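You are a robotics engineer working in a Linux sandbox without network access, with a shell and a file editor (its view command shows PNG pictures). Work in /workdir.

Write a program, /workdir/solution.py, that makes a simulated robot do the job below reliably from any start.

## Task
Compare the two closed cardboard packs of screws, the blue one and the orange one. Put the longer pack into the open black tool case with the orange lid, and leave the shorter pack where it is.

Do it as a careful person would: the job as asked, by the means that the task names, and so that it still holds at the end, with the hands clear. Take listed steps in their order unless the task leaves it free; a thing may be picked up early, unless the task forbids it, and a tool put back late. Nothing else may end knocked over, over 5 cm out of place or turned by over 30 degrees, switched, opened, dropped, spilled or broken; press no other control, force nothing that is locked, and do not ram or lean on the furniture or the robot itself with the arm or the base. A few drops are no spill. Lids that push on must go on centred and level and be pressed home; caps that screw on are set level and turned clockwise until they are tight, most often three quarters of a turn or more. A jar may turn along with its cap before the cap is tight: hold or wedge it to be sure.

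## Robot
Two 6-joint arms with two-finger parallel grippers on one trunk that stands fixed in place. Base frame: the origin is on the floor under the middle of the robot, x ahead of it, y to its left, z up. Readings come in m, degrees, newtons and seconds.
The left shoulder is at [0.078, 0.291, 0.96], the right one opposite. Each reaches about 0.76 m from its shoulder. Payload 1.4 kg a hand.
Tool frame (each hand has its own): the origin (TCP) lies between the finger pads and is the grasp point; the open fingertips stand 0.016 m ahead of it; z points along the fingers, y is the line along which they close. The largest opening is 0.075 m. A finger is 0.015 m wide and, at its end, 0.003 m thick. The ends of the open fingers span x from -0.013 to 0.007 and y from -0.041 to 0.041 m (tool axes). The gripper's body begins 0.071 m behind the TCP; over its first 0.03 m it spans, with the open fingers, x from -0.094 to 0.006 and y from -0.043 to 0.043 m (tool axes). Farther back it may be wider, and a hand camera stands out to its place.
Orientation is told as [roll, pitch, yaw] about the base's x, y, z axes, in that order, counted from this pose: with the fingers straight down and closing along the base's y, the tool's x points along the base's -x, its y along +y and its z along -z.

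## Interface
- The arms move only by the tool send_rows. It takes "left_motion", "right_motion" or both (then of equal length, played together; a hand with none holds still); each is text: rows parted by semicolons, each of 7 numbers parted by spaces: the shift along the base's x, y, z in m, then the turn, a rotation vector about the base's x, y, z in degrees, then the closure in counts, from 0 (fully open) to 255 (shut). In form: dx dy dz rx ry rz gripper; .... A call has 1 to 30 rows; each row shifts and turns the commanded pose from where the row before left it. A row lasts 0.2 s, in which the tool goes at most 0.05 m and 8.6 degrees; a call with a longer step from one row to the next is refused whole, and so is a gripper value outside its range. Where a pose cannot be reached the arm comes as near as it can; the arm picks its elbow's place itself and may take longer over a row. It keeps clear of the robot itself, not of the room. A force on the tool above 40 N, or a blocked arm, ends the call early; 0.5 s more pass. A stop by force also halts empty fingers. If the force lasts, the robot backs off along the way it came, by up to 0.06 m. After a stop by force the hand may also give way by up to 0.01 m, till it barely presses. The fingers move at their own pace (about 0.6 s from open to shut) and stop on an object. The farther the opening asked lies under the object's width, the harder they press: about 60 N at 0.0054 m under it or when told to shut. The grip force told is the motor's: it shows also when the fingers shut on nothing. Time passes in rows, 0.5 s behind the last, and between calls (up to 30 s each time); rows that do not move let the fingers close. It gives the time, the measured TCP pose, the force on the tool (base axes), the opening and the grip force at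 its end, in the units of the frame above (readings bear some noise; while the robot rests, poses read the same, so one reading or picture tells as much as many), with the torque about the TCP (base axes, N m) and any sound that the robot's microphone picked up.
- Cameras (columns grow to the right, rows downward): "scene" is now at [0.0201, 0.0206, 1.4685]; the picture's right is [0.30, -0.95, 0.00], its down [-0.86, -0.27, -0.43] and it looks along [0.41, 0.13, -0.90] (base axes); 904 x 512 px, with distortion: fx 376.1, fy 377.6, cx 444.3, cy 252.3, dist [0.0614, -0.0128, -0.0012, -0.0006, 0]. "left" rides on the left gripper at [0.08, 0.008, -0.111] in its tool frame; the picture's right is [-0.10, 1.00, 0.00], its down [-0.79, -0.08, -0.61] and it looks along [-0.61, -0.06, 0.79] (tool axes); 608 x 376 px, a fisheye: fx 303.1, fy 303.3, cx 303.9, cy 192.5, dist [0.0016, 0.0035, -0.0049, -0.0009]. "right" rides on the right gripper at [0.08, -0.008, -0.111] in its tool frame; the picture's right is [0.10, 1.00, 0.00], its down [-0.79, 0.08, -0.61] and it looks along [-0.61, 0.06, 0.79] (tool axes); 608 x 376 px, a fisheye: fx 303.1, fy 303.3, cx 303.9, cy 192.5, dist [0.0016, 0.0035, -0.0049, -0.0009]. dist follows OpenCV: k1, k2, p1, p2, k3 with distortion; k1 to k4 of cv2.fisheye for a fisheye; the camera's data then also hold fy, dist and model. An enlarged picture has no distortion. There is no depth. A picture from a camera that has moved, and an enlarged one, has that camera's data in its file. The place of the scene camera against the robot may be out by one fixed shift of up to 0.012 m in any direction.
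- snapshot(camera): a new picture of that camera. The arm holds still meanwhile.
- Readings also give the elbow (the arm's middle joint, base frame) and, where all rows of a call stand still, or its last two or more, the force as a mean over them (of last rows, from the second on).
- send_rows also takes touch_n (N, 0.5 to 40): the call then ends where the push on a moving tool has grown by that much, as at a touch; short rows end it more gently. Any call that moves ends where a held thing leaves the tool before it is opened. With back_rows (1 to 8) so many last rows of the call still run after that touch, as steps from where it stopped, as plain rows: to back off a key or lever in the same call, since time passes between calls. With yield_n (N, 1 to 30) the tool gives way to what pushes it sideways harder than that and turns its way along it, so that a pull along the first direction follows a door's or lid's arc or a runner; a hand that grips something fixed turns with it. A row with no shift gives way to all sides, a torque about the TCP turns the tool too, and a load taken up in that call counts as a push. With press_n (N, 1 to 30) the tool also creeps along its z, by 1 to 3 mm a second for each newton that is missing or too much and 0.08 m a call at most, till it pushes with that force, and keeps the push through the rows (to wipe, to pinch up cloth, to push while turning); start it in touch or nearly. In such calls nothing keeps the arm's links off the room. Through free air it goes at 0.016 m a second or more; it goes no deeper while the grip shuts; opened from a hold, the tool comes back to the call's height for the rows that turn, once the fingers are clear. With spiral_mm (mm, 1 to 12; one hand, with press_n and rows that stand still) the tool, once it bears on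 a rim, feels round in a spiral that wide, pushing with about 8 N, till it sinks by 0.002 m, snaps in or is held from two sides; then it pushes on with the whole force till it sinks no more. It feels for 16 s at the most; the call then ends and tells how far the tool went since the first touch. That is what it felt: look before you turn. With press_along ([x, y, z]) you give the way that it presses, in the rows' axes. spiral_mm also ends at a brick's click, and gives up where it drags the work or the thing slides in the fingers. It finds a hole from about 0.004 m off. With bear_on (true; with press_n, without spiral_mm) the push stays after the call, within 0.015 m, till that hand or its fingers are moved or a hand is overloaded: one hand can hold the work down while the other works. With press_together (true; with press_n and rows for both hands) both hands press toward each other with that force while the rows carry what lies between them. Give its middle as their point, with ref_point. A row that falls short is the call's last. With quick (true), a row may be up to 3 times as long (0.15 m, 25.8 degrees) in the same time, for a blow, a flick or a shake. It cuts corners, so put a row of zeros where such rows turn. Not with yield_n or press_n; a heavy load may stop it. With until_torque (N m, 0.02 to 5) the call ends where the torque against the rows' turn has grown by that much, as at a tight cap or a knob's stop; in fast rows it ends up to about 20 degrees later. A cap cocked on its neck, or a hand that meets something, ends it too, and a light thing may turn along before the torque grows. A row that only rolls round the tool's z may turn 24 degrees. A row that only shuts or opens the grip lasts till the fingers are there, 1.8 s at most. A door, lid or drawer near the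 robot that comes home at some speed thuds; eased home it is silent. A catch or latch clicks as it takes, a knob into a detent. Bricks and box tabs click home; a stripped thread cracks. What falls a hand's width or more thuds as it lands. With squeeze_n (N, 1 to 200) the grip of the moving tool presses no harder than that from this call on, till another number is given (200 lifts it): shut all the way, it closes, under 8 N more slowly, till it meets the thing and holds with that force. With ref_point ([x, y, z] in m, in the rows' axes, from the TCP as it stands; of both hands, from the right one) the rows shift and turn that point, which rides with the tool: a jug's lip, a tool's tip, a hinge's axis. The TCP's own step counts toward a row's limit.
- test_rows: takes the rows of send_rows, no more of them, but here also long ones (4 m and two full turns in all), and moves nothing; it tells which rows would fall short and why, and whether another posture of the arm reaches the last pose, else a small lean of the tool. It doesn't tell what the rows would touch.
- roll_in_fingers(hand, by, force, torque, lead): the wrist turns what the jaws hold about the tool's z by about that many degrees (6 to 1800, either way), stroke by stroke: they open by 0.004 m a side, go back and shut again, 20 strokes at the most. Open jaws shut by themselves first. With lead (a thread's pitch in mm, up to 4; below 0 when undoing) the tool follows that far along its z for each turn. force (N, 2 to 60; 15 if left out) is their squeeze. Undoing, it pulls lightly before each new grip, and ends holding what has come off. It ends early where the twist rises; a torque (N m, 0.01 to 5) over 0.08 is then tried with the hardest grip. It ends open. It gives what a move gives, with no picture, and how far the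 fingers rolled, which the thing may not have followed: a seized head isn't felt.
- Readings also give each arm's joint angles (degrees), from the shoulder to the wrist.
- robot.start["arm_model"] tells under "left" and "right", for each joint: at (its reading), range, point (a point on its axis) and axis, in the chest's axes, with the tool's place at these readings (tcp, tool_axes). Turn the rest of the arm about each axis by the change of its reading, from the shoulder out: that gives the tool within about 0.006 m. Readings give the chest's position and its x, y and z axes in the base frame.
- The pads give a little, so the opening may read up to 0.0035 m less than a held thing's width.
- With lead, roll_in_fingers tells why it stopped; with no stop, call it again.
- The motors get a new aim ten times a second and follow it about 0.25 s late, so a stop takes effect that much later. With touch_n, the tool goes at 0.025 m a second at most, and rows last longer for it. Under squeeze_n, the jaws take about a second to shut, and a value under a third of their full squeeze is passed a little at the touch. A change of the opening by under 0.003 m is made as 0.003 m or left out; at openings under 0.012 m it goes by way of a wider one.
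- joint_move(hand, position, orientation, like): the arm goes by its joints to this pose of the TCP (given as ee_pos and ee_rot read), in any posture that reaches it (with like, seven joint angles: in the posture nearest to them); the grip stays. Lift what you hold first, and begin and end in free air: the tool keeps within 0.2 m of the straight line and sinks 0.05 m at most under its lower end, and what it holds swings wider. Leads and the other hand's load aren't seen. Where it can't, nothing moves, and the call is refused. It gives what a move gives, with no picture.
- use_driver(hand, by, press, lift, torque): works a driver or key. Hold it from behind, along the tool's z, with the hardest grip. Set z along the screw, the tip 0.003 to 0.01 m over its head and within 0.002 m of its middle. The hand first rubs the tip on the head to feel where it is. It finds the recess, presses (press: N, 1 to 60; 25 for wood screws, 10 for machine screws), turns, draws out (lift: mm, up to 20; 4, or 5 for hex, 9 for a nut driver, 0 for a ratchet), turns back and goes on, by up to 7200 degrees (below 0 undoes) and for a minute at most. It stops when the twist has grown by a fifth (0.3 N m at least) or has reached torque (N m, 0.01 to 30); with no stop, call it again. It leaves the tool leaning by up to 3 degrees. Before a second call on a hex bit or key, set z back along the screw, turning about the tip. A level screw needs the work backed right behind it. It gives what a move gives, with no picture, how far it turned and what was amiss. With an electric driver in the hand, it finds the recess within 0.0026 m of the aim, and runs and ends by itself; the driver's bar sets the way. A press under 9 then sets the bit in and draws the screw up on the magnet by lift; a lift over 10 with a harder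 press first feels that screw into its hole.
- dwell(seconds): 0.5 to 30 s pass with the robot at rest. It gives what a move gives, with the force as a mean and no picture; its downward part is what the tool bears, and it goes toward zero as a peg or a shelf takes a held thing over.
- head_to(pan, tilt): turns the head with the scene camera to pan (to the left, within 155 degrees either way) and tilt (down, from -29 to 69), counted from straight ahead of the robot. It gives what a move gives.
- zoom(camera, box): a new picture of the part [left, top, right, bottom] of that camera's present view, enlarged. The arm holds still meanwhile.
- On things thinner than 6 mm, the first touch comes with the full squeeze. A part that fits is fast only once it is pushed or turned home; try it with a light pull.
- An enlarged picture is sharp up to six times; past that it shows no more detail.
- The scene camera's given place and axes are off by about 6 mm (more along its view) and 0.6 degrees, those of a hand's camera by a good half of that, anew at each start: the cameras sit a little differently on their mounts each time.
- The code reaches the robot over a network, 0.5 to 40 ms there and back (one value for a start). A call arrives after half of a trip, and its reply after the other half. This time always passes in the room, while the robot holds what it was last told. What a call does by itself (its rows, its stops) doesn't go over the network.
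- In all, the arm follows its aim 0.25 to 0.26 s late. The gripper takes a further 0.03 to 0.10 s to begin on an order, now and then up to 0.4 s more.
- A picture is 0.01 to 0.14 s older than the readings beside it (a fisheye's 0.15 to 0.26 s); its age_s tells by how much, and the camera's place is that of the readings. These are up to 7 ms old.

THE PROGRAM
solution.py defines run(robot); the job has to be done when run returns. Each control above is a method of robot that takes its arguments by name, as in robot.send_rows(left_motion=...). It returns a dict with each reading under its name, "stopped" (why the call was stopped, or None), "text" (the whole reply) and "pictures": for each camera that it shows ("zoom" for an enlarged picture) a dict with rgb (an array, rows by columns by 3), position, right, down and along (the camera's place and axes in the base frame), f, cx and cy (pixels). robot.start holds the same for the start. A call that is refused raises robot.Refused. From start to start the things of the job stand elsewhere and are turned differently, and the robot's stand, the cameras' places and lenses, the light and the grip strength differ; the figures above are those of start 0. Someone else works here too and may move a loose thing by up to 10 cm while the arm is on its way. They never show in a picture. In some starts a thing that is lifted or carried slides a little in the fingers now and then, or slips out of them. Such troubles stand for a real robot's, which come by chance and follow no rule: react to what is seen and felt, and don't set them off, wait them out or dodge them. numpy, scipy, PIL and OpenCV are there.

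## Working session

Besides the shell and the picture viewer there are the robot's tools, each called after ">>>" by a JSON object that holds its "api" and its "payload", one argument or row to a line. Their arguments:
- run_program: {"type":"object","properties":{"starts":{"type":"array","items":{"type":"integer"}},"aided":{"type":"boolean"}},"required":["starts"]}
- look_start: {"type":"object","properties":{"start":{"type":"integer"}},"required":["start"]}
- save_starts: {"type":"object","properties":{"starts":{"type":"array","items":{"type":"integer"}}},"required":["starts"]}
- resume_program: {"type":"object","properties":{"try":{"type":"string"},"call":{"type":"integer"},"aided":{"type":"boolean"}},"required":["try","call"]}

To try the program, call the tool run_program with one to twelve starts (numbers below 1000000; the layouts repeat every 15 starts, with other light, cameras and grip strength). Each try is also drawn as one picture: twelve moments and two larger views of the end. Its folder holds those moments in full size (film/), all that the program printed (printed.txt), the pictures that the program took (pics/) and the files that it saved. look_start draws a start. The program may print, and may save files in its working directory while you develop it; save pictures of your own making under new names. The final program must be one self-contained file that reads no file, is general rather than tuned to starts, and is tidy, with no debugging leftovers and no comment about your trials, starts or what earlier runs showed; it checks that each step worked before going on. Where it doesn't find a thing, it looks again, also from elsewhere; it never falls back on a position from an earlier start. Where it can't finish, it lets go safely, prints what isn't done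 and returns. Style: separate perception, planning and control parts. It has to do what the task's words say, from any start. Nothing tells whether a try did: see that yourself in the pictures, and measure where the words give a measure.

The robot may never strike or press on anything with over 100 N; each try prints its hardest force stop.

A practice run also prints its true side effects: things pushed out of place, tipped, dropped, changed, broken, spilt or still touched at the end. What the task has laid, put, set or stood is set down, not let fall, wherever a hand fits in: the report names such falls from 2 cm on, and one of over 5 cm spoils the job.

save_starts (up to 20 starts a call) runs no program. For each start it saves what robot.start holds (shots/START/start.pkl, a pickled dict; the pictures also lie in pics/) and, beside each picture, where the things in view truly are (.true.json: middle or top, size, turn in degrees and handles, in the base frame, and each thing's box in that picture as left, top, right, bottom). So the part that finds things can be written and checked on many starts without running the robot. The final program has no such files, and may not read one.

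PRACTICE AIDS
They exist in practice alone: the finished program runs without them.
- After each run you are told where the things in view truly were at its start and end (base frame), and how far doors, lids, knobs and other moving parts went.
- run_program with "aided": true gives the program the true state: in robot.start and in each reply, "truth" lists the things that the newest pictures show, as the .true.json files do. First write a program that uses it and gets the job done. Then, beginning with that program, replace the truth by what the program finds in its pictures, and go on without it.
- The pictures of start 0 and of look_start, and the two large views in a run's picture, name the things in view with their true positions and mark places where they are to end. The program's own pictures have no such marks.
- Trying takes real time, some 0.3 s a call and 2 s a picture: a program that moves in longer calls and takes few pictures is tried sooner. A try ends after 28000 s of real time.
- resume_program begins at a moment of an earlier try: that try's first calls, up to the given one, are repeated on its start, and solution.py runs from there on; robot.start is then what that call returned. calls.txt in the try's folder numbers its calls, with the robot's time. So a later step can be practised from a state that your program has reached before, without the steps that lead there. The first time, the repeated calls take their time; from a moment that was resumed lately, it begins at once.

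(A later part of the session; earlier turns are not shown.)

```bash
cd /workdir; ls; wc -l parts/*; cat parts/30_perception.py
```

```text
dev
k0.py
parts
pics
runs
shots
show.py
solution.py
start0
  184 parts/10_geometry.py
   65 parts/20_kinematics.py
  613 parts/30_perception.py
  327 parts/40_planning.py
  190 parts/50_control.py
  341 parts/60_job.py
 1720 total
# ======================================================================================
# Perception
# ======================================================================================

COLOURS = ("blue", "orange")
MOST_MOVED = 0.12   # how far someone may have moved a thing

# Weights on the logarithms of red, green and blue that tell a thing from its surroundings.
REDNESS = np.array([1.0, -1.0, 0.0])
DARKNESS = np.array([-0.25, -0.35, -0.4])
DARK_LEVEL = 12.0
LID_REDNESS = 0.78

# The open fingers' outline as a hand's camera sees it: the rear edge, the outer edge and the tip (tool frame).
FINGER_LINES = (((-0.006, 0.0375, 0.0174), (-0.0338, 0.0375, -0.022), 14),
                ((0.005, 0.0411, 0.0174), (0.006, 0.0428, 0.0), 6),
                ((0.006, 0.0428, 0.0), (0.006, 0.0484, -0.02), 6),
                ((0.006, 0.0484, -0.02), (0.006, 0.0571, -0.04), 6),
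                ((0.005, 0.0375, 0.0174), (0.005, 0.0411, 0.0174), 3))

# A rough idea of a pack, only to begin the search with: its half sizes and its top's height over the table.
PACK_GUESS, PACK_TOP_GUESS = np.array([0.046, 0.03, 0.027]), 0.07

# Points on three faces of a box, in halves of its size.
FACE_POINTS = np.array([np.roll([1.0, a, b], k) for k in range(3)
                        for a, b in itertools.product(np.linspace(-0.92, 0.92, 7), repeat=2)])


@dataclass(frozen=True)
class Sighting:
    """A pack as a picture shows it, the shares of its edges and of its faces that bear it out, and its rank."""
    pack: Box
    support: float
    share: float
    merit: float

    @property
    def likely(self):
        return self.support > 0.5 and self.share > 0.25

    @property
    def sure(self):
        return self.support > 0.7 and self.share > 0.6


def best_sighting(sightings):
    return max((sighting for sighting in sightings if sighting.likely), key=lambda s: s.merit, default=None)


class View:
    """A picture with its camera."""

    def __init__(self, picture):
        self.rgb = picture["rgb"]
        self.camera = Pose(np.array(picture["position"], float), Rotation.from_matrix(
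            np.column_stack([picture["right"], picture["down"], picture["along"]])).as_matrix())
        self.focal = np.array([picture["f"], picture.get("fy", picture["f"])], float)
        self.middle = np.array([picture["cx"], picture["cy"]], float)
        self.fisheye = picture.get("model") == "fisheye"
        self.dist = np.array(picture.get("dist", np.zeros(5)), float)
        self.height, self.width = self.rgb.shape[:2]
        levels = self.rgb.astype(np.float32)
        self.log = np.log(cv2.GaussianBlur(levels, (0, 0), 0.9) + DARK_LEVEL)
        smooth = np.log(cv2.GaussianBlur(levels, (0, 0), 1.3) + 3.0)
        self.red, self.blue = smooth[..., 0] - smooth[..., 1], smooth[..., 2] - smooth[..., 1]
        self.usable = np.zeros((self.height, self.width), np.uint8)
        self.usable[2:-2, 2:-2] = 1
        if self.fisheye:
            rows, columns = np.indices(self.usable.shape)
            self.usable[np.hypot(columns - self.middle[0], rows - self.middle[1]) > 0.52 * self.width] = 0

    @property
    def eye(self):
        return self.camera.p

    def ignore_palm(self, tool):
        palm = block(tool, (-0.094, -0.045, -0.11), (0.006, 0.045, -0.052))
        self.usable[widened(self.silhouette(palm.corners()), 5)] = 0

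    def ignore_fingers(self, tool, opening):
        tip = [(0.006, 0.0, 0.018), (-0.007, 0.0, 0.018), (0.006, 0.004, 0.018)]
        root = [(0.006, 0.0, -0.07), (-0.065, 0.0, -0.07), (-0.046, 0.0, -0.04),
                (0.006, 0.021, -0.04), (0.006, 0.027, -0.052), (0.006, 0.027, -0.07)]
        for side in (-1, 1):
            finger = (np.array(tip + root) + [0, opening / 2, 0]) * [1, side, 1]
            self.usable[widened(self.silhouette(tool.apply(finger)), 5)] = 0

    def ignore_box(self, box):
        self.usable[widened(self.silhouette(box.corners()), 8)] = 0

    def ignore_balls(self, centres, radii):
        for centre, radius in zip(centres, radii):
            pixel = tuple(int(value) for value in np.clip(self.project(centre), -3000, 3000))
            cv2.circle(self.usable, pixel, int((radius + 0.015) / self.pixel_size(centre)), 0, -1)

    def project(self, points):
        x, y, z = np.moveaxis((points - self.camera.p) @ self.camera.R, -1, 0)
        k = self.dist
        if self.fisheye:
            r = np.hypot(x, y) + 1e-12
            t = np.minimum(np.arctan2(r, z), 1.5)
            scale = t * (1 + k[0] * t ** 2 + k[1] * t ** 4 + k[2] * t ** 6 + k[3] * t ** 8) / r
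            a, b = x * scale, y * scale
        else:
            a, b = x / np.maximum(z, 1e-3), y / np.maximum(z, 1e-3)
            r2 = np.minimum(a * a + b * b, 3.0)
            scale = 1 + k[0] * r2 + k[1] * r2 ** 2 + k[4] * r2 ** 3
            a, b = (a * scale + 2 * k[2] * a * b + k[3] * (r2 + 2 * a * a),
                    b * scale + k[2] * (r2 + 2 * b * b) + 2 * k[3] * a * b)
        return np.stack([a, b], -1) * self.focal + self.middle

    def rays(self, pixels):
        plain = ((np.asarray(pixels, float) - self.middle) / self.focal).reshape(-1, 1, 2)
        undistort = cv2.fisheye.undistortPoints if self.fisheye else cv2.undistortPoints
        flat = undistort(plain, np.eye(3), self.dist).reshape(-1, 2)
        rays = np.column_stack([flat, np.ones(len(flat))]) @ self.camera.R.T
        return rays / np.linalg.norm(rays, axis=1, keepdims=True)

    def at_height(self, pixels, z):
        """Where the pixels' rays come down to a height."""
        rays = self.rays(pixels)
        return self.eye + rays * ((z - self.eye[2]) / np.minimum(rays[:, 2], -0.02))[:, None]

    def outline(self, points):
        """The outline in the picture of the points' convex hull."""
        if self.fisheye:
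            points = np.linspace(points[:, None], points[None], 7).reshape(-1, 3)
        return cv2.convexHull(np.clip(self.project(points), -3000, 3000).astype(np.float32))[:, 0]

    def silhouette(self, points):
        mask = np.zeros((self.height, self.width), np.uint8)
        return cv2.fillConvexPoly(mask, np.round(self.outline(points) * 8).astype(np.int32), 1, shift=3)

    def sample(self, image, pixels, interpolation=cv2.INTER_LINEAR):
        flat = pixels.reshape(pixels.shape[0], -1, 2).astype(np.float32)
        values = cv2.remap(image, flat, None, interpolation)
        return values.reshape(pixels.shape[:-1] + image.shape[2:])

    def shows(self, points):
        return self.sample(self.usable, self.project(points), cv2.INTER_NEAREST) > 0

    def pixel_size(self, point):
        return np.linalg.norm(point - self.eye) / self.focal[0]


def widened(mask, pixels):
    return cv2.dilate(mask.astype(np.uint8), np.ones((2 * pixels + 1, 2 * pixels + 1), np.uint8)) > 0


def blobs(mask, least):
    """The pixels (column, row) of each connected patch of a mask, the largest first."""
    mask = cv2.morphologyEx(mask.astype(np.uint8), cv2.MORPH_OPEN, np.ones((3, 3), np.uint8))
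    _, labels, stats, _ = cv2.connectedComponentsWithStats(mask)
    order = [i for i in 1 + np.argsort(-stats[1:, cv2.CC_STAT_AREA]) if stats[i, cv2.CC_STAT_AREA] >= least]
    return [np.argwhere(labels == i)[:, ::-1] for i in order]


def camera_offset(view, tool):
    """How far a hand's camera sits from its given place (tool axes), told by where it sees the open fingers."""
    points, along = [], []
    for (a, b, count), side in itertools.product(FINGER_LINES, (-1, 1)):
        a, b = np.array(a) * [1, side, 1], np.array(b) * [1, side, 1]
        points.append(a + np.outer((np.arange(count) + 0.5) / count, b - a))
        along.append(np.tile(b - a, (count, 1)))
    points, along = np.vstack(points), np.vstack(along)
    tangent = view.project(tool.apply(points + 0.01 * along)) - view.project(tool.apply(points))
    tangent /= np.linalg.norm(tangent, axis=1, keepdims=True)
    across, down = cv2.Sobel(view.log, cv2.CV_32F, 1, 0), cv2.Sobel(view.log, cv2.CV_32F, 0, 1)
    grid = np.array(list(itertools.product(range(-5, 6), repeat=3)), float)
    best = np.zeros(3)
    for step in (0.0018, 0.0004):
        shifts = best + step * grid
        pixels = view.project(tool.apply(points - shifts[:, None]))
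        contrast = view.sample(across, pixels) * tangent[:, 1:] - view.sample(down, pixels) * tangent[:, :1]
        best = shifts[np.argmax(np.sqrt(np.linalg.norm(contrast, axis=-1)).mean(1))]
    return best


def edge_marks(view, box, outline_only):
    """Points along the box's edges that face the camera: places (in halves of the box), the edges' directions
    and the directions that lead away from the box."""
    eye = box.local(view.eye)
    spacing = 6 * view.pixel_size(box.centre)
    places, along, away = [np.zeros((0, 3))], [np.zeros((0, 3))], [np.zeros((0, 3))]
    for k, (si, sj) in itertools.product(range(3), itertools.product((-1, 1), repeat=2)):
        i, j = (k + 1) % 3, (k + 2) % 3
        facing = int(si * eye[i] > box.half[i]) + int(sj * eye[j] > box.half[j])
        if facing == 0 or (facing == 2 and outline_only):
            continue
        count = int(np.clip(2 * box.half[k] / spacing, 4, 30))
        corner = si * np.eye(3)[i] + sj * np.eye(3)[j]
        places.append(corner + np.outer(np.linspace(-0.9, 0.9, count), np.eye(3)[k]))
        along.append(np.tile(np.eye(3)[k], (count, 1)))
        away.append(np.tile(corner, (count, 1)))
    return np.vstack(places), np.vstack(along) @ box.pose.R.T, np.vstack(away) @ box.pose.R.T


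def match_edges(view, box, feature, occluders, reach):
    """Looks across the box's edges for the picture's edges, up to reach pixels away.

    With a feature, only the outline is sought, as a drop in that feature; without one, any edge in colour.
    Gives the marks' places on the box, the pixels found, the normals in the picture and the edges' strengths.
    """
    places, along, away = edge_marks(view, box, outline_only=feature is not None)
    points = box.pose.apply(places * box.half)
    keep = view.shows(points) if len(points) else np.zeros(0, bool)
    for occluder in occluders:
        keep &= ~occluder.hides(view.eye, points)
    places, points, along, away = places[keep], points[keep], along[keep], away[keep]
    if len(points) == 0:
        return places, np.zeros((0, 2)), np.zeros((0, 2)), np.zeros(0)
    pixels = view.project(points)
    tangent = view.project(points + 1e-3 * along) - pixels
    tangent /= np.linalg.norm(tangent, axis=1, keepdims=True) + 1e-9
    normal = tangent[:, ::-1] * [1, -1]
    normal *= np.sign(((view.project(points + 1e-3 * away) - pixels) * normal).sum(1, keepdims=True) + 1e-12)
    steps = np.arange(-np.ceil(reach) - 2, np.ceil(reach) + 3)
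    grid = (pixels[:, None, None] + steps[None, :, None, None] * normal[:, None, None]
            + np.arange(-3, 4)[None, None, :, None] * tangent[:, None, None])
    profile = view.sample(view.log, grid).mean(2)
    valid = view.sample(view.usable, grid[:, :, 3], cv2.INTER_NEAREST) > 0
    change = profile[:, :-2] - profile[:, 2:]
    if feature is None:
        grey = change.mean(-1, keepdims=True)
        strength = np.sqrt(0.5 * grey[..., 0] ** 2 + 2.0 * ((change - grey) ** 2).sum(-1))
    else:
        strength = change @ feature
    before, here, after = strength[:, :-2], strength[:, 1:-1], strength[:, 2:]
    peaks = np.where((here >= before) & (here > after) & valid[:, 2:-2], np.maximum(here, 0.0), 0.0)
    best = np.argmax(peaks * np.exp(-(steps[2:-2] / reach) ** 2), axis=1)
    rows = np.arange(len(best))
    a, b, c = before[rows, best], here[rows, best], after[rows, best]
    shift = steps[2:-2][best] + np.clip(0.5 * (a - c) / np.minimum(a - 2 * b + c, -1e-6), -0.5, 0.5)
    return places, pixels + shift[:, None] * normal, normal, peaks[rows, best]


def fit_edges(view, shape, spread, reaches, occluders=(), start=None):
    """Fits a model of boxes to the picture's edges.

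    shape(x) gives the model as (box, feature) pairs; spread tells how far from zero each part of x may be expected.
    Gives x and the share of the visible edges that the picture bears out.
    """
    spread = np.asarray(spread, float)
    x = np.zeros(len(spread)) if start is None else np.array(start, float)
    support = 0.0
    for reach in reaches:
        parts = shape(x)
        matches = [match_edges(view, box, feature, [b.grown(-0.002) for b, _ in parts if b is not box]
                               + list(occluders), reach) for box, feature in parts]
        found, normal, strength = (np.concatenate([m[i] for m in matches]) for i in (1, 2, 3))
        if len(strength) < 12:
            return x, 0.0

        def misses(values):
            points = [box.pose.apply(m[0] * box.half) for (box, _), m in zip(shape(values), matches)]
            return ((view.project(np.vstack(points)) - found) * normal).sum(1)

        miss = misses(x)
        slopes = np.column_stack([(misses(x + d) - miss) / 0.01 for d in np.diag(0.01 * spread)])
        trust = np.clip((strength - 0.02) / 0.15, 0.0, 1.0)
        scale, step = max(0.3 * reach, 0.6), np.zeros(len(x))
        for _ in range(6):
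            weight = trust / (1 + ((miss + slopes @ step) / scale) ** 2) ** 2 / (3 * scale) ** 2
            step = np.linalg.solve(slopes.T @ (slopes * weight[:, None]) + np.eye(len(x)),
                                   -slopes.T @ (weight * miss) - x / spread)
        x = x + step * spread
        support = float(np.mean((strength > 0.05) & (np.abs(misses(x)) < 1.5)))
    return x, support


def narrowing(first, last=3.0):
    """Search distances in pixels, from coarse to fine."""
    return list(np.geomspace(max(first, last), last, 7)) + [last]


def overlap(outline, other):
    shared, _ = cv2.intersectConvexConvex(outline, other)
    return shared / (cv2.contourArea(outline) + cv2.contourArea(other) - shared + 1e-9)


def case_parts(case):
    return [(case.body(), DARKNESS), (case.lid(), REDNESS)]


def refit_case(view, case, spread=0.03, height_spread=0.03, occluders=()):
    """The case's pose from its edges, near a guess, and the share of its edges that bear it out."""
    def moved(x):
        return Case(case.pose.nudged(x[:3], x[3] * UP))

    x, support = fit_edges(view, lambda x: case_parts(moved(x)), [spread, spread, height_spread, 3 * spread],
                           narrowing(0.8 * spread / view.pixel_size(case.body().centre)),
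                           case.fittings() + list(occluders))
    return moved(x), support


def guess_cases(view):
    """The likeliest poses of the case by its orange lid, with every heading tried."""
    orange = (view.red > 0.58) & (view.blue < -0.22) & (view.usable > 0)
    patches = blobs(cv2.morphologyEx(orange.astype(np.uint8), cv2.MORPH_CLOSE, np.ones((5, 5), np.uint8)), 150)
< truncated lines 317-320 >
...)[:, 0]
    ray = view.rays(lid.mean(0))[0]
    brightness = view.log.mean(-1)
    guesses = []
    for yaw in np.radians(np.arange(0, 360, 5)):
        lid_offset, distance = Case(level_pose(np.zeros(3), yaw)).lid().centre, 1.0
        for _ in range(4):
            case = Case(level_pose(view.eye + distance * ray - lid_offset, yaw))
            outline = view.outline(case.lid().corners())
            distance *= np.sqrt(cv2.contourArea(outline) / cv2.contourArea(hull))
        body = (view.silhouette(case.body().corners()) > 0) & ~orange
        if body.any():
            guesses.append((overlap(outline, hull) - 0.25 * brightness[body].mean(), case))
    return [case for _, case in sorted(guesses, key=lambda guess: -guess[0])[:4]]


def find_case(view, last=None):
    """Finds the case by its lid, or round the place where it last stood; or None."""
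    fits = [refit_case(view, case, 0.05, 0.06) for case in guess_cases(view)]
    if last is not None:
        case, support = refit_case(view, last, 0.01, 0.005)
        if support > 0.7:
            return case
        fits.append((case, support + 0.1))
        for x, y in itertools.product((-0.06, 0.0, 0.06), repeat=2):
            fits.append(refit_case(view, Case(last.pose.shifted([x, y, 0.0])), 0.04, 0.005))
    case, support = max(fits, key=lambda fit: fit[1], default=(None, 0.0))
    return case if support > 0.5 else None


def upright(box, like):
    """The same box with its z as near upward as can be and its x along the longer of the other sides,
    the same way round as that of another box."""
    z = int(np.argmax(np.abs(box.pose.R[2])))
    x, y = sorted({0, 1, 2} - {z}, key=lambda k: -box.half[k])
    up = box.pose.R[:, z] * np.copysign(1.0, box.pose.R[2, z])
    ahead = box.pose.R[:, x] * np.copysign(1.0, box.pose.R[:, x] @ like.pose.R[:, 0])
    return Box(Pose(box.centre, np.column_stack([ahead, np.cross(up, ahead), up])), box.half[[x, y, z]])


def paint(view, colour):
    """The pixels that have a pack's printed colour."""
    if colour == "blue":
        return (view.red < -0.32) & (view.blue > 0.0) & (view.blue < 0.42)
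    return (view.red > 0.35) & (view.blue < -0.3)


def free_pixels(view, boxes):
    """The usable pixels that show none of these boxes."""
    free = view.usable > 0
    for box in boxes:
        free &= view.silhouette(box.grown(0.008).corners()) == 0
    return free


def refit_pack(view, pack, shift, lean, yaw, size=1e-5, occluders=(), reach=0.012):
    """A pack's box from its edges, near a guess. The spreads tell how far each may differ from the guess."""
    def moved(x):
        return Box(pack.pose.nudged(x[:3] - x[8] * UP, x[3:6]), pack.half + x[6:])

    spread = np.concatenate([np.broadcast_to(shift, 3), [lean, lean, yaw], np.broadcast_to(size, 3)])
    x, support = fit_edges(view, lambda x: [(moved(x), None)], spread,
                           narrowing(reach / view.pixel_size(pack.centre), 2.5), occluders)
    return moved(x), support


def painted_tops(view, colour, case):
    """Middle, heading and sides of each patch that could be the printed top of a pack on the case's table."""
    tops, height = [], case.table_z + PACK_TOP_GUESS
    for patch in blobs(paint(view, colour) & free_pixels(view, [case.lid()]), 30)[:8]:
        middle, sides, angle = cv2.minAreaRect(view.at_height(patch, height)[:, :2].astype(np.float32))
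        if 0.05 < max(sides) < 0.17 and 0.03 < min(sides) < 0.11:
            yaw = np.radians(angle if sides[0] > sides[1] else angle + 90)
            tops.append((np.array([*middle, height]), yaw, max(sides), min(sides)))
    return tops


def measure_pack(view, colour, case):
    """Finds a pack that lies with its printed top up and in full view, and measures it."""
    best, best_support = None, 0.6
    for middle, yaw, length, width in painted_tops(view, colour, case):
        half = np.array([length / 2, *PACK_GUESS[1:]])
        for side in (0, -1, 1):
            # The colour runs a little way down the labelled side, so the top may lie off the patch's middle.
            guess = Box(level_pose(middle, yaw) @ offset(0, side * (width / 2 - half[1]), -half[2]), half)
            pack, support = refit_pack(view, guess, (0.01, 0.01, 1e-4), 0.04 if view.fisheye else 1e-3, 0.15,
                                       (0.008, 0.0015, 0.002), [case.lid()], reach=0.006)
            if support > best_support and view.shows(pack.corners()[1::2]).all():
                best, best_support = pack, support
    return best


def card(view):
    """The pixels that have the colour of bare cardboard."""
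    return (view.red > 0.1) & (view.red < 0.4) & (view.blue < -0.27) & (view.log.mean(-1) > np.log(35.0))


def colour_odds(view, colour, ignored=()):
    """Two maps that tell how a pixel speaks for (+1) or against (-1) this pack's print and its bare card."""
    telling = free_pixels(view, ignored) & (view.red < LID_REDNESS)
    odds = (2.0 * np.dstack([paint(view, colour), card(view)]) - 1.0) * telling[..., None]
    return cv2.GaussianBlur(odds.astype(np.float32), (0, 0), 1.5)


def colour_gain(view, odds, poses, half, hiding=()):
    """How many square degrees of the picture's colours packs at these poses explain, and how many they would fill.

    The ends are of bare card; a long face is printed, bare, or bears a label, which tells nothing.
    """
    eye = poses.inverse().apply(view.eye[None])
    facing = np.sign(eye)
    points = poses.apply(FACE_POINTS * facing * half)
    values = view.sample(odds, view.project(points))
    for box in hiding:
        values[box.hides(view.eye, points)] = 0.0
    printed, bare = np.moveaxis(values.reshape(len(points), 3, -1, 2).mean(2), -1, 0)
    faces = np.where(half == half.max(), bare, np.maximum(np.maximum(printed, bare), 0.0))
    distance = np.linalg.norm(eye - np.eye(3) * facing * half, axis=-1)
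    areas = np.maximum(np.abs(eye[:, 0]) - half, 0.0) * 4 * half.prod() / half / distance ** 3 * np.degrees(1) ** 2
    return (areas * faces).sum(-1), areas.sum(-1)


def judge_pack(view, odds, pack, hiding=()):
    """The colour gain of one pack, and the share that this is of its size in the picture."""
    gain, area = colour_gain(view, odds, stacked([pack.pose]), pack.half, hiding)
    return gain[0], gain[0] / (area[0] + 1e-9)


def seek_pack(view, odds, half, middle, hiding):
    """The pose near a point, about level and with any heading, in which a resting pack best explains the colours."""
    ray = (middle - view.eye) / max(view.eye[2] - middle[2], 0.3 * np.linalg.norm(middle - view.eye))

    def poses(x, y, foot, yaw, roll, pitch):
        axes = turn(2, yaw) @ turn(1, pitch) @ turn(0, roll)
        raised = foot + np.abs(axes[..., 2, :]) @ half - half[2]
        return Pose(middle + np.stack([x, y, 0 * x], -1) - np.multiply.outer(raised, ray), axes)

    def merit(*x):
        gain, area = colour_gain(view, odds, poses(*x), half, hiding)
        return gain - 0.5 * area * (x[4] ** 2 + x[5] ** 2)

    bounds = [(-0.05, 0.05)] * 2 + [(-0.014, 0.014), (-2.0, 2.0)] + [(-0.35, 0.35)] * 2
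    return Box(poses(*best_of(merit, bounds, rounds=50, crowd=90)), half)


def locate_pack(view, colour, last, case, other, radius):
    """Sights a pack of known size within a radius of where it last was, on whichever side it lies now; or None."""
    hiding = case.shell() + [other]
    odds = colour_odds(view, colour, [case.lid(), other])

    def judged(guess, shift, lean):
        reach = min(0.006, 8 * view.pixel_size(guess.centre))
        pack, support = refit_pack(view, guess, shift, lean, 0.1, occluders=hiding, reach=reach)
        gain, share = judge_pack(view, odds, pack, hiding)
        return Sighting(upright(pack, last), support, share, gain * (0.5 + support))

    sightings = [judged(last, 0.004, 0.02)]
    if radius > 0 and not sightings[0].sure:
        lying = np.sort(last.half)[::-1]
        for patch in blobs(widened(odds.max(-1) > 0.5, 1), 0.0005 / view.pixel_size(last.centre) ** 2)[:10]:
            for half in (lying, np.roll(lying, -1)):
                middle = view.at_height(patch.mean(0), case.table_z + 0.01 + half[2])[0]
                if np.linalg.norm(middle - last.centre) < radius + 0.04:
                    sightings.append(judged(seek_pack(view, odds, half, middle, hiding), (0.008, 0.008, 0.004), 0.1))
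    return best_sighting(sightings)


def register(view, tool, case, packs, spread):
    """Brings a hand's picture and the known things into agreement.

    The tool may be off by about spread (metres, radians), and each thing by a little.
    Gives the tool's true pose, the case and the packs, or None if the picture bears nothing out.
    """
    colours = list(packs)
    spreads = np.array([spread[0]] * 3 + [spread[1]] * 3 + [0.003] * 3 + [0.008] + [0.003] * 3 * len(colours))

    def as_seen(pose, x):
        return tool @ tool.nudged(x[..., :3], x[..., 3:6]).inverse() @ pose

    def things(x):
        return (Case(case.pose.nudged(x[6:9], x[9] * UP)),
                {c: Box(packs[c].pose.shifted(x[10 + 3 * i:13 + 3 * i]), packs[c].half) for i, c in enumerate(colours)})

    def shape(x):
        new_case, new_packs = things(x)
        return (case_parts(Case(as_seen(new_case.pose, x)))
                + [(Box(as_seen(pack.pose, x), pack.half), None) for pack in new_packs.values()])

    def start_from(chosen):
        def merit(*x):
            x, total = np.stack(x, -1), 0.0
            for c in chosen:
                gain, area = colour_gain(view, odds[c], as_seen(packs[c].pose, x), packs[c].half)
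                total += gain / area.mean()
            return total - 0.005 * ((x / spreads[:6]) ** 2).sum(-1)

        x = best_of(merit, [(-3 * s, 3 * s) for s in spreads[:6]], rounds=30, crowd=60)
        return np.concatenate([x, np.zeros(len(spreads) - 6)])

    odds = {c: colour_odds(view, c, [case.lid()]) for c in colours if view.shows(packs[c].corners()).sum() >= 3}
    groups = [group for size in (1, 2) for group in itertools.combinations(odds, size)]
    reach = view.focal[0] * (spread[1] + spread[0] / 0.3)
    trials = [(None, 0.35 * reach), (None, 0.8 * reach)] + [(start_from(group), 0.25 * reach) for group in groups]
    fits = [fit_edges(view, shape, spreads, narrowing(first), case.fittings(), start) for start, first in trials]
    x, support = max(fits, key=lambda fit: fit[1] - 0.005 * np.sum((fit[0] / spreads) ** 2))
    return (tool.nudged(x[:3], x[3:6]), *things(x)) if support > 0.45 else None


def held_pack(view, colour, tool, expected):
    """Sights a pack in the fingers, where it can only slide between the pads and turn about their line; or None."""
    odds = colour_odds(view, colour)

    def poses(ahead, sunk, turned):
        return tool @ Pose(np.stack([ahead, 0 * ahead, sunk], -1), turn(1, turned)) @ tool.inverse() @ expected.pose

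    def sought(most_turn):
        def merit(*x):
            gain, area = colour_gain(view, odds, poses(*x), expected.half)
            return gain - area * (20 * (x[0] ** 2 + x[1] ** 2) + 0.05 * x[2] ** 2)

        return poses(*best_of(merit, [(-0.05, 0.05), (-0.03, 0.055), (-most_turn, most_turn)], rounds=30, crowd=60))

    def judged(guess):
        def moved(x):
            return Box(guess.nudged(tool.R @ x[:3], tool.R @ x[3:]), expected.half)

        spread = [0.004, 0.002, 0.004, 0.02, 0.05, 0.02]
        x, support = fit_edges(view, lambda x: [(moved(x), None)], spread, narrowing(10.0))
        gain, share = judge_pack(view, odds, moved(x))
        unlikely = 0.5 * angle_between(moved(x).pose.R, expected.pose.R)
        return Sighting(upright(moved(x), expected), support, share, gain * support * (1 - unlikely))

    unmoved = judged(expected.pose)
    if unmoved.support > 0.7 and unmoved.likely:
        return unmoved
    return best_sighting([unmoved, judged(sought(0.2)), judged(sought(1.2))])


class Scene:
    """What is known of the case and the packs."""

    def __init__(self):
        self.case, self.packs = None, {}
        self.colour = None          # that of the longer pack
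        self.home = None            # the spot that it first lay on
        self.fresh = False          # whether its place was seen, not guessed

    @property
    def pack(self):
        return self.packs[self.colour]

    @property
    def other_colour(self):
        return COLOURS[1 - COLOURS.index(self.colour)]

    @property
    def other(self):
        return self.packs[self.other_colour]

    def resting(self, carrying):
        return {colour: pack for colour, pack in self.packs.items() if not (carrying and colour == self.colour)}

    def obstacles(self, carrying):
        if self.case is None:
            return []
        return self.case.solids() + [self.case.table()] + list(self.resting(carrying).values())

    def in_case(self):
        """Whether the longer pack lies between the case's walls and below its rim."""
        hollow = self.case.hollow()
        between = np.abs(hollow.local(self.pack.centre))[:2] < hollow.half[:2]
        return between.all() and self.pack.corners()[:, 2].max() < self.case.table_z + Case.HEIGHT + 0.005

    def measure(self, view, colour):
        pack = measure_pack(view, colour, self.case)
        if pack is not None:
            self.packs.setdefault(colour, pack)

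    def compare(self):
        self.colour = max(COLOURS, key=lambda colour: self.packs[colour].half[0])
        self.home, self.fresh = foot(self.pack), True

    def align(self, view, tool, spread, carrying):
        """Refines the things' places by a hand's picture. Gives that hand's true pose among them, or None."""
        fit = register(view, tool, self.case, self.resting(carrying), spread)
        if fit is None:
            return None
        true_tool, self.case, packs = fit
        self.packs.update(packs)
        return true_tool

    def relocate(self, view, radius):
        """Finds the packs again, the longer one within a radius. Tells whether that one was found."""
        top = self.other.corners()[1::2]
        hidden = any(box.hides(view.eye, top).any() for box in self.case.shell() + [self.pack])
        if view.shows(top).all() and not hidden:
            other = locate_pack(view, self.other_colour, self.other, self.case, self.pack, MOST_MOVED)
            if other is not None and other.sure:
                self.packs[self.other_colour] = other.pack
        found = locate_pack(view, self.colour, self.pack, self.case, self.other, radius)
        if found is not None:
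            self.packs[self.colour] = found.pack
        self.fresh = found is not None
        return self.fresh

    def note_release(self, pack, height):
        """The pack has left the fingers at this pose, and is expected to lie level on a height."""
        pack = upright(pack, pack)
        place = [*pack.centre[:2], height + pack.half[2]]
        self.packs[self.colour] = Box(level_pose(place, heading_of(pack.pose)), pack.half)
        self.fresh = False
```

```bash
cd /workdir; cat parts/50_control.py parts/60_job.py
```

```text
# ======================================================================================
# Control
# ======================================================================================

SQUEEZE = 30.0              # newtons; firm enough for the weight, and well under what dents a carton
OPEN, SHUT = 0, 255
ROW_SHIFT, ROW_TURN, MOST_ROWS = 0.04, np.radians(7.5), 30


class Setback(Exception):
    """A step did not work, and things have to be looked at afresh."""


def read_pose(reply, hand):
    axes = Rotation.from_euler("xyz", reply[hand + "_ee_rot"], degrees=True).as_matrix()
    return Pose(np.array(reply[hand + "_ee_pos"], float), axes @ FINGERS_DOWN)


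class Head:
    """The scene camera. The things' places are kept as it sees them, and the arms are fitted in."""

    def __init__(self, robot):
        self.robot, self.view = robot, None

    def look(self, pan, tilt):
        self.robot.head_to(pan=pan, tilt=tilt)
        self.view = View(self.robot.snapshot(camera="scene")["pictures"]["scene"])
        return self.view

    def zoom(self, point, radius):
        """An enlarged picture of what lies round a point."""
        size = np.array([self.view.width, self.view.height])
        half = size * min(radius / self.view.pixel_size(point) / size[1], 0.49)
        middle = np.clip(self.view.project(point), half, size - half)
        box = [int(value) for value in np.concatenate([middle - half, middle + half])]
        return View(self.robot.zoom(camera="scene", box=box)["pictures"]["zoom"])


class Hand:
    """An arm with its gripper and camera.

    The joints are soft and have friction, so the command is led ahead of the joints that are aimed at.
    """

    def __init__(self, robot, name):
        self.robot, self.name, self.arm = robot, name, Arm(name)
        self.reply, self.closure = robot.start, OPEN
        self.weight = 0.0           # what the hand is thought to bear
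        self.lose_track()
        view, tool = View(robot.start["pictures"][name]), read_pose(robot.start, name)
        self.mount = tool.inverse() @ view.camera
        self.camera_shifts = [camera_offset(view, tool)]

    def lose_track(self):
        """At the start and after a stop, the robot's command lies only about where the arm stands."""
        self.command = self.aim = self.joints
        self.anchored = False
        self.drag = np.zeros(6)     # the lead that overcomes friction
        self.borne = 0.0            # the weight that the command allows for
        self.trim = np.zeros(3)     # what the readings have shown to be missing beyond both

    def anchor(self):
        """Makes sure of the robot's command by giving it as a whole pose. Only for free air."""
        if self.anchored:
            return
        self.command = unlocked(self.command)
        tool = tool_pose(self.name, self.command)
        angles = Rotation.from_matrix(tool.R @ FINGERS_DOWN).as_euler("xyz", degrees=True)
        with suppress(self.robot.Refused):
            self.reply = self.robot.joint_move(hand=self.name, position=tool.p.tolist(), orientation=angles.tolist(),
                                               like=np.insert(self.command, 2, 0.0).tolist())
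            self.anchored = not self.reply["stopped"]

    @property
    def joints(self):
        return np.delete(np.array(self.reply[self.name + "_joint angles"], float), 2)

    @property
    def tool(self):
        return self.arm.placed(read_pose(self.reply, self.name))

    @property
    def opening(self):
        return self.reply[self.name + "_opening"]

    def send(self, commands, **options):
        """Leads the command through these joint angles, a row each, and lets the arm come to rest."""
        commands = np.vstack([self.command, *commands, commands[-1], commands[-1]])
        for first in range(0, len(commands) - 1, MOST_ROWS):
            part = commands[first:first + MOST_ROWS + 1]
            tools = tool_pose(self.name, part)
            turns = Rotation.from_matrix(tools.R[1:] @ transposed(tools.R[:-1])).as_rotvec(degrees=True)
            rows = [" ".join(f"{value:.6f}" for value in row) + f" {self.closure}"
                    for row in np.hstack([np.diff(tools.p, axis=0), turns])]
            try:
                self.reply = self.robot.send_rows(**{self.name + "_motion": ";".join(rows)}, **options)
            except self.robot.Refused as refusal:
                self.aim = self.joints
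                raise Setback(f"a move of the {self.name} arm was refused: {refusal}") from None
            self.command = part[-1]
            if self.reply["stopped"]:
                self.lose_track()
                raise Setback(f"the {self.name} arm {self.reply['stopped']}")

    def paced(self, path, pace):
        """Rows along a path of joint angles that ease in and out; pace 1 is about the fastest that rows allow."""
        tools = tool_pose(self.name, path)
        steps = np.maximum.reduce([np.linalg.norm(np.diff(tools.p, axis=0), axis=1) / ROW_SHIFT,
                                   angle_between(tools.R[1:], tools.R[:-1]) / ROW_TURN,
                                   np.radians(np.abs(np.diff(path, axis=0)).max(1)) / (1.5 * ROW_TURN)])
        gone = np.concatenate([[0.0], np.cumsum(steps + 1e-9)])
        count = int(gone[-1] / pace) + 3
        speeds = np.minimum(np.minimum(np.arange(1, count + 1), np.arange(count, 0, -1)), 3.0)
        marks = np.cumsum(speeds) / speeds.sum() * gone[-1]
        return np.column_stack([np.interp(marks, gone, joint) for joint in path.T])

    def follow(self, path, pace=1.0):
        """Moves the joints along a path that begins at their present aim."""
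        aims = self.paced(path, pace)
        weights = np.interp(np.arange(len(aims)), [-1, 2], [self.borne, self.weight])[:, None]
        commands = aims + weights * give(self.name, aims)
        for aim, command in zip(aims, commands):
            self.drag = np.clip(self.drag + 8.0 * (aim - self.aim), -FRICTION, FRICTION)
            self.aim = aim
            command += self.drag
        self.borne = self.weight
        self.send(np.clip(unlocked(commands), JOINT_LOW + 1.0, JOINT_HIGH - 1.0))

    def glide(self, tool, pace=0.4):
        """A straight move. Gives what is left between the tool and that pose."""
        start, end = self.arm.tool(self.aim), self.arm.within_reach(tool.shifted(self.trim))
        share = np.linspace(0, 1, 12)[:, None]
        twist = Rotation.from_matrix(end.R @ start.R.T).as_rotvec()
        self.follow(self.arm.solve(start.nudged(share * (end.p - start.p), share * twist))[0], pace)
        return tool.p - self.tool.p

    def creep(self, tool, way, step, slack):
        """Comes to a pose in steps along a direction, and keeps to that line by the readings.

        Tells whether it got there: it stops where something holds the tool back by more than slack.
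        """
        self.trim = self.arm.tool(self.aim).p - self.tool.p
        distance = max((tool.p - self.tool.p) @ way, 1e-6)
        for left in np.linspace(distance, 0.0, int(distance / step) + 2)[1:]:
            miss = self.glide(tool.shifted(-left * way), 0.2)
            if miss @ way > slack:
                return False
            self.trim = self.trim + 0.6 * (miss - (miss @ way) * way)
        return True

    def weigh(self):
        """Corrects the weight by how far the tool hangs below its aim. Only for free air."""
        aimed = self.arm.tool(self.aim).p[2]
        each_newton = self.arm.tool(self.aim + give(self.name, self.aim)).p[2] - aimed
        self.weight = float(np.clip(self.borne + (aimed - self.tool.p[2]) / each_newton, 0.0, 14.0))

    def ease_off(self):
        """Hands the weight over to what lies below, so that the hand stays where it is when it lets go."""
        for _ in range(3):
            height = self.tool.p[2]
            self.aim, self.drag, self.trim = self.joints, np.zeros(6), np.zeros(3)
            self.weight = self.borne = 0.0
            with suppress(Setback):     # a stop, too, leaves the command where the arm stands
                self.send(np.linspace(self.command, unlocked(self.aim), 6)[1:])
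            if self.tool.p[2] > height - 0.004:
                return

    def shut(self):
        self.closure = SHUT
        self.send([self.command] * 5, squeeze_n=SQUEEZE)

    def open(self):
        self.closure, self.weight = OPEN, 0.0
        self.send([self.command] * 2)

    def wait(self):
        self.reply = self.robot.dwell(seconds=1.0)

    def look(self):
        """A picture from the hand's camera and the tool's pose, both placed by all that is known of the hand."""
        view = View(self.robot.snapshot(camera=self.name)["pictures"][self.name])
        tool = self.arm.placed(view.camera @ self.mount.inverse())
        view.camera = tool @ self.mount
        if self.opening > FULL_OPENING - 0.001 and len(self.camera_shifts) < 3:
            self.camera_shifts.append(camera_offset(view, tool))
        view.camera = view.camera.shifted(tool.R @ np.median(self.camera_shifts, axis=0))
        view.ignore_palm(tool)
        return view, tool


# ======================================================================================
# The job
# ======================================================================================

HEAD_AIMS = ((10, 58), (35, 66), (-20, 55), (10, 42))
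COARSE, FINE = (0.012, 0.05), (0.004, 0.015)    # how far a hand may be from where it is thought to be
PACK_DENSITY = 1500.0                           # a first guess; the arm weighs the pack once it has lifted it
LEAST_HOLD = 0.003                              # how far the TCP has to lie within the pack
MOST_TRIES = 12


class Job:
    """Works through the steps, and checks each."""

    def __init__(self, robot):
        self.head, self.scene = Head(robot), Scene()
        self.hands = {name: Hand(robot, name) for name in SIDE}
        self.hand = None            # the hand that is out of its parking place
        self.load = None            # the held pack, in that hand's tool frame
        self.aligned = False        # whether that hand has been placed among the things by its camera
        self.relayed = False

    @property
    def site(self):
        return Site(self.scene.pack, self.scene.case, self.scene.other)

    @property
    def carrying(self):
        return self.load is not None

    def held(self, tool):
        return Box(tool @ self.load.pose, self.load.half)

    # ---- moving about

    def clear_the_view(self):
        for hand in self.hands.values():
            with suppress(Setback):
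                hand.glide(hand.tool.shifted(0.09 * UP), 0.8)
                hand.follow(np.linspace(hand.aim, PARKED, 12))

    def travel(self, hand, joints):
        if self.hand not in (None, hand):
            self.park()
        hand.anchor()
        path = plan_route(hand.arm, self.scene.obstacles(self.carrying), hand.aim, joints, self.load)
        if path is None:
            raise Setback(f"the {hand.name} arm has no clear way")
        self.hand, hand.trim = hand, np.zeros(3)
        hand.follow(path, 0.6 if self.carrying else 1.0)

    def travel_to(self, hand, tool):
        self.travel(hand, hand.arm.solve(hand.arm.within_reach(tool))[0])

    def rise(self):
        """Takes the hand straight up till it, and what it holds, is clear of its surroundings."""
        case, tool = self.scene.case, self.hand.tool
        if case is None:
            return
        bottom = foot(self.held(tool))[2] if self.carrying else tool.p[2] - 0.02
        height = case.table_z - bottom + (Case.HEIGHT + OVER_RIM if case.body().distance(tool.p) < 0.03 else 0.1)
        for part, step in ((min(height, LIFT), 0.012), (height, 0.03)):
            if tool.p[2] + part > self.hand.tool.p[2] + 0.008:
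                self.hand.creep(tool.shifted(part * UP), UP, step, np.inf)

    def park(self):
        if self.hand is not None:
            self.rise()
            self.travel(self.hand, PARKED)
            self.hand, self.aligned = None, False

    # ---- looking

    def align(self, view, tool):
        """Corrects what is known of the working arm, and the picture's camera, by a picture from its hand."""
        true_tool = self.scene.align(view, tool, FINE if self.aligned else COARSE, self.carrying)
        if true_tool is not None:
            self.hand.arm = self.hand.arm.corrected(tool, true_tool)
            view.camera = true_tool @ tool.inverse() @ view.camera
            self.aligned = True

    def hand_view(self):
        view, tool = self.hand.look()
        view.ignore_fingers(tool, self.hand.opening)
        self.scene.case = self.scene.case or find_case(view)
        if self.scene.case is not None:
            self.align(view, tool)
        return view

    def hand_views(self, near=None):
        """Pictures from the hands' cameras: of a box from near by, and then of the table from above."""
        hands = list(self.hands.values())
        if near is not None:
            hands.sort(key=lambda hand: np.linalg.norm(arm_base(hand.name) - near.centre))
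            for hand in hands:
                tool = plan_view(hand.arm, hand.mount, self.scene.obstacles(False), near.corners()[1::2])
                if tool is not None:
                    self.travel_to(hand, tool)
                    yield self.hand_view()
        for hand, joints in itertools.product(hands, LOOKOUTS):
            self.travel(hand, joints)
            yield self.hand_view()

    def watch_case(self, aim=HEAD_AIMS[0]):
        """Looks for the case with the head. Tells whether it stands elsewhere than was known."""
        def past_the_arm(view):
            if self.hand is not None:
                view.ignore_balls(*self.hand.arm.balls(self.hand.joints))
            if self.carrying:
                view.ignore_box(self.held(self.hand.tool))
            return view

        known = self.scene.case
        case = find_case(past_the_arm(self.head.look(*aim)), known)
        if case is None:
            return False
        case, _ = refit_case(past_the_arm(self.head.zoom(case.pose.p + 0.15 * UP, 0.36)), case, 0.01, 0.02)
        if known is not None and np.abs(case.body().corners() - known.body().corners())[:, :2].max() < 0.025:
            return False
        self.scene.case, self.aligned = case, False
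        return True

    def survey(self):
        """Finds the case, measures both packs and chooses the longer one."""
        scene = self.scene
        for aim in HEAD_AIMS:
            self.watch_case(aim)
            for colour in COLOURS if scene.case is not None else ():
                for top, *_ in painted_tops(self.head.view, colour, scene.case):
                    if colour not in scene.packs:
                        scene.measure(self.head.zoom(top, 0.12), colour)
            if len(scene.packs) == 2:
                break
        else:
            for view in self.hand_views():
                for colour in COLOURS if scene.case is not None else ():
                    scene.measure(view, colour)
                if len(scene.packs) == 2:
                    break
            else:
                raise Setback("the case and both packs were not all found")
        print("Lengths:", ", ".join(f"{colour} {2000 * scene.packs[colour].half[0]:.0f} mm" for colour in COLOURS))
        scene.compare()

    def review(self):
        """Finds the case and the packs again: with the head, or else with a hand."""
        self.watch_case()
        for radius in (0.2, 0.4):
            if self.scene.relocate(self.head.zoom(self.scene.pack.centre, radius + 0.02), radius):
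                return
        if not any(self.scene.relocate(view, 0.5) for view in self.hand_views(self.scene.pack)):
            raise Setback("the pack is nowhere to be seen")

    def watch_pack(self):
        """Looks at the resting pack with the hand. Gives how far its corners are from where they were expected."""
        view = self.hand_view()
        expected = self.scene.pack
        if not self.scene.relocate(view, MOST_MOVED):
            raise Setback("the pack is not where it was")
        return np.abs(expected.distance(self.scene.pack.corners())).max()

    def watch_load(self):
        """Looks at how the pack lies in the fingers and, past it, at the other things."""
        view, tool = self.hand.look()
        sighting = held_pack(view, self.scene.colour, tool, self.held(tool))
        pack = self.held(tool) if sighting is None else sighting.pack
        self.scene.packs[self.scene.colour] = pack
        self.load = Box(tool.inverse() @ pack.pose, pack.half)
        view.ignore_fingers(tool, self.hand.opening)
        view.ignore_box(pack)
        self.align(view, tool)

    # ---- picking

    def choose(self, pickers):
        here, home = foot(self.scene.pack), self.scene.home
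        rests = [here] if np.linalg.norm((here - home)[:2]) < 0.02 else [home, here]
        arms = {name: hand.arm for name, hand in self.hands.items()}
        plan = choose_plan(arms, pickers, self.site, rests, 0.0 if self.relayed else ROOMY / 2)
        if plan is None:
            raise Setback("no hand can take the pack where it lies")
        return plan

    def approach(self):
        """Brings the better placed hand before the pack, and plans anew by what it sees."""
        plan = self.choose(SIDE)
        for may_swap in (True, False):
            hand = self.hands[plan.hand]
            self.travel_to(hand, plan_look(hand.arm, self.site, self.scene.pack.pose @ plan.grip))
            self.watch_pack()
            plan = self.choose(SIDE if may_swap else [hand.name])
            if plan.hand == hand.name:
                break
        if plan.margin < TOO_TIGHT:
            raise Setback("neither arm has the room to bring the pack into the case")
        return plan

    def grasp(self, grip):
        """Brings the fingers round the pack, looking twice on the way, and shuts them."""
        hand, scene = self.hand, self.scene
        clear = poised(grip, scene.pack.half)
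        self.travel_to(hand, scene.pack.pose @ grip @ offset(0, 0, -clear - 0.02))
        for back in (clear, 0.0):
            if self.watch_pack() > 0.012:
                raise Setback("the pack has moved")
            tool = scene.pack.pose @ grip @ offset(0, 0, -back)
            if not hand.creep(tool, tool.R[:, 2], 0.009, 0.009):
                raise Setback(f"the {hand.name} hand met something on its way to the pack")
        self.load = Box(hand.tool.inverse() @ scene.pack.pose, scene.pack.half)
        hand.shut()
        self.expect_held()

    def lift(self):
        """Lifts the pack a little, and sets it down again if it has slid to the fingertips."""
        hand, ground = self.hand, foot(self.scene.pack)[2]
        hand.weight = 9.81 * PACK_DENSITY * np.prod(2 * self.load.half)
        hand.glide(hand.tool.shifted(LIFT * UP), 0.25)
        self.expect_held()
        hand.weigh()
        self.watch_load()
        if self.load.distance(np.zeros(3)) > -LEAST_HOLD:
            pack = self.held(hand.tool)
            self.set_down(pack.pose.shifted((ground - foot(pack)[2]) * UP))
            raise Setback("the pack slid in the fingers")

    def is_held(self):
        return self.hand.opening > 2 * self.load.half.min() - 0.012

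    def expect_held(self):
        if not self.is_held():
            raise Setback("the pack is not in the fingers")

    # ---- placing

    def hover_over(self, goal):
        hand, tool = self.hand, self.site.hover(goal) @ self.load.pose.inverse()
        if np.linalg.norm(tool.p - hand.tool.p) > 0.015 or angle_between(tool.R, hand.tool.R) > 0.1:
            self.travel_to(hand, tool)
            hand.weigh()
        hand.glide(tool, 0.3)
        self.expect_held()

    def set_down(self, goal, highest=0.022):
        """Lowers the pack from over the goal till it is borne and lets go, unless that is too high above the goal."""
        hand, tool = self.hand, goal @ self.load.pose.inverse()
        if hand.creep(tool.shifted(0.016 * UP), -UP, 0.025, 0.014):
            hand.creep(hand.arm.farthest(tool.shifted(0.008 * UP), -UP, 0.033), -UP, 0.005, 0.007)
        self.expect_held()
        if hand.tool.p[2] > tool.p[2] + highest:
            return False
        hand.ease_off()
        pack, self.load = self.held(hand.tool), None
        self.scene.note_release(pack, foot(pack)[2])
        hand.open()
        return True

    def hover_over_case(self):
        plan = plan_spot(self.hand.arm, self.site, self.load.pose.inverse())
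        if plan.margin < TOO_TIGHT:
            raise Setback("the pack does not fit into the case as it is held")
        self.hover_over(plan.goal)
        return plan.goal

    def put_into_case(self):
        self.watch_case()
        for _ in range(3):
            self.hover_over_case()
            if not self.watch_case():
                self.watch_load()
                if self.set_down(self.hover_over_case()):
                    return
                self.rise()
        raise Setback("the way into the case is not clear")

    def put_at_rest(self, goal, highest=0.022):
        self.hover_over(goal)
        self.watch_load()
        self.hover_over(goal)
        if not self.set_down(goal, highest):
            raise Setback("the resting place is not clear")

    # ---- the whole

    def carry(self):
        """Takes the pack into the case, or to where the other hand can take it, and looks at how it lies."""
        plan = self.approach()
        self.grasp(plan.grip)
        self.lift()
        if plan.into_case:
            self.put_into_case()
        else:
            self.put_at_rest(plan.goal)
            self.relayed = True
        self.rise()
        self.scene.relocate(self.hand_view(), 0.06)

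    def withdraw(self, highest=0.022):
        """Parks the working hand. A pack that it still holds goes back to where it first lay."""
        if self.carrying:
            self.hand.wait()
            if self.is_held():
                self.rise()
                plan = plan_spot(self.hand.arm, self.site, self.load.pose.inverse(), self.scene.home)
                self.put_at_rest(plan.goal, highest)
            else:
                self.scene.note_release(self.held(self.hand.tool), self.scene.case.table_z)
                self.load = None
        if self.hand is not None and self.hand.closure != OPEN:
            self.hand.open()
        self.park()

    def work(self):
        """Tells whether the longer pack ended in the case."""
        self.clear_the_view()
        for _ in range(MOST_TRIES):
            try:
                self.withdraw()
                if self.scene.colour is None:
                    self.survey()
                elif not self.scene.fresh:
                    self.review()
                if self.scene.in_case():
                    self.park()
                    return True
                self.carry()
            except Setback as setback:
                print("Setback:", setback)
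                self.scene.fresh = False
        with suppress(Setback):
            self.withdraw(highest=np.inf)
        return False


def run(robot):
    job = Job(robot)
    if job.work():
        print(f"Done: the {job.scene.colour} pack is the longer one and lies in the case.")
    else:
        print("Not done: the longer pack was not seen to lie in the case.")
```

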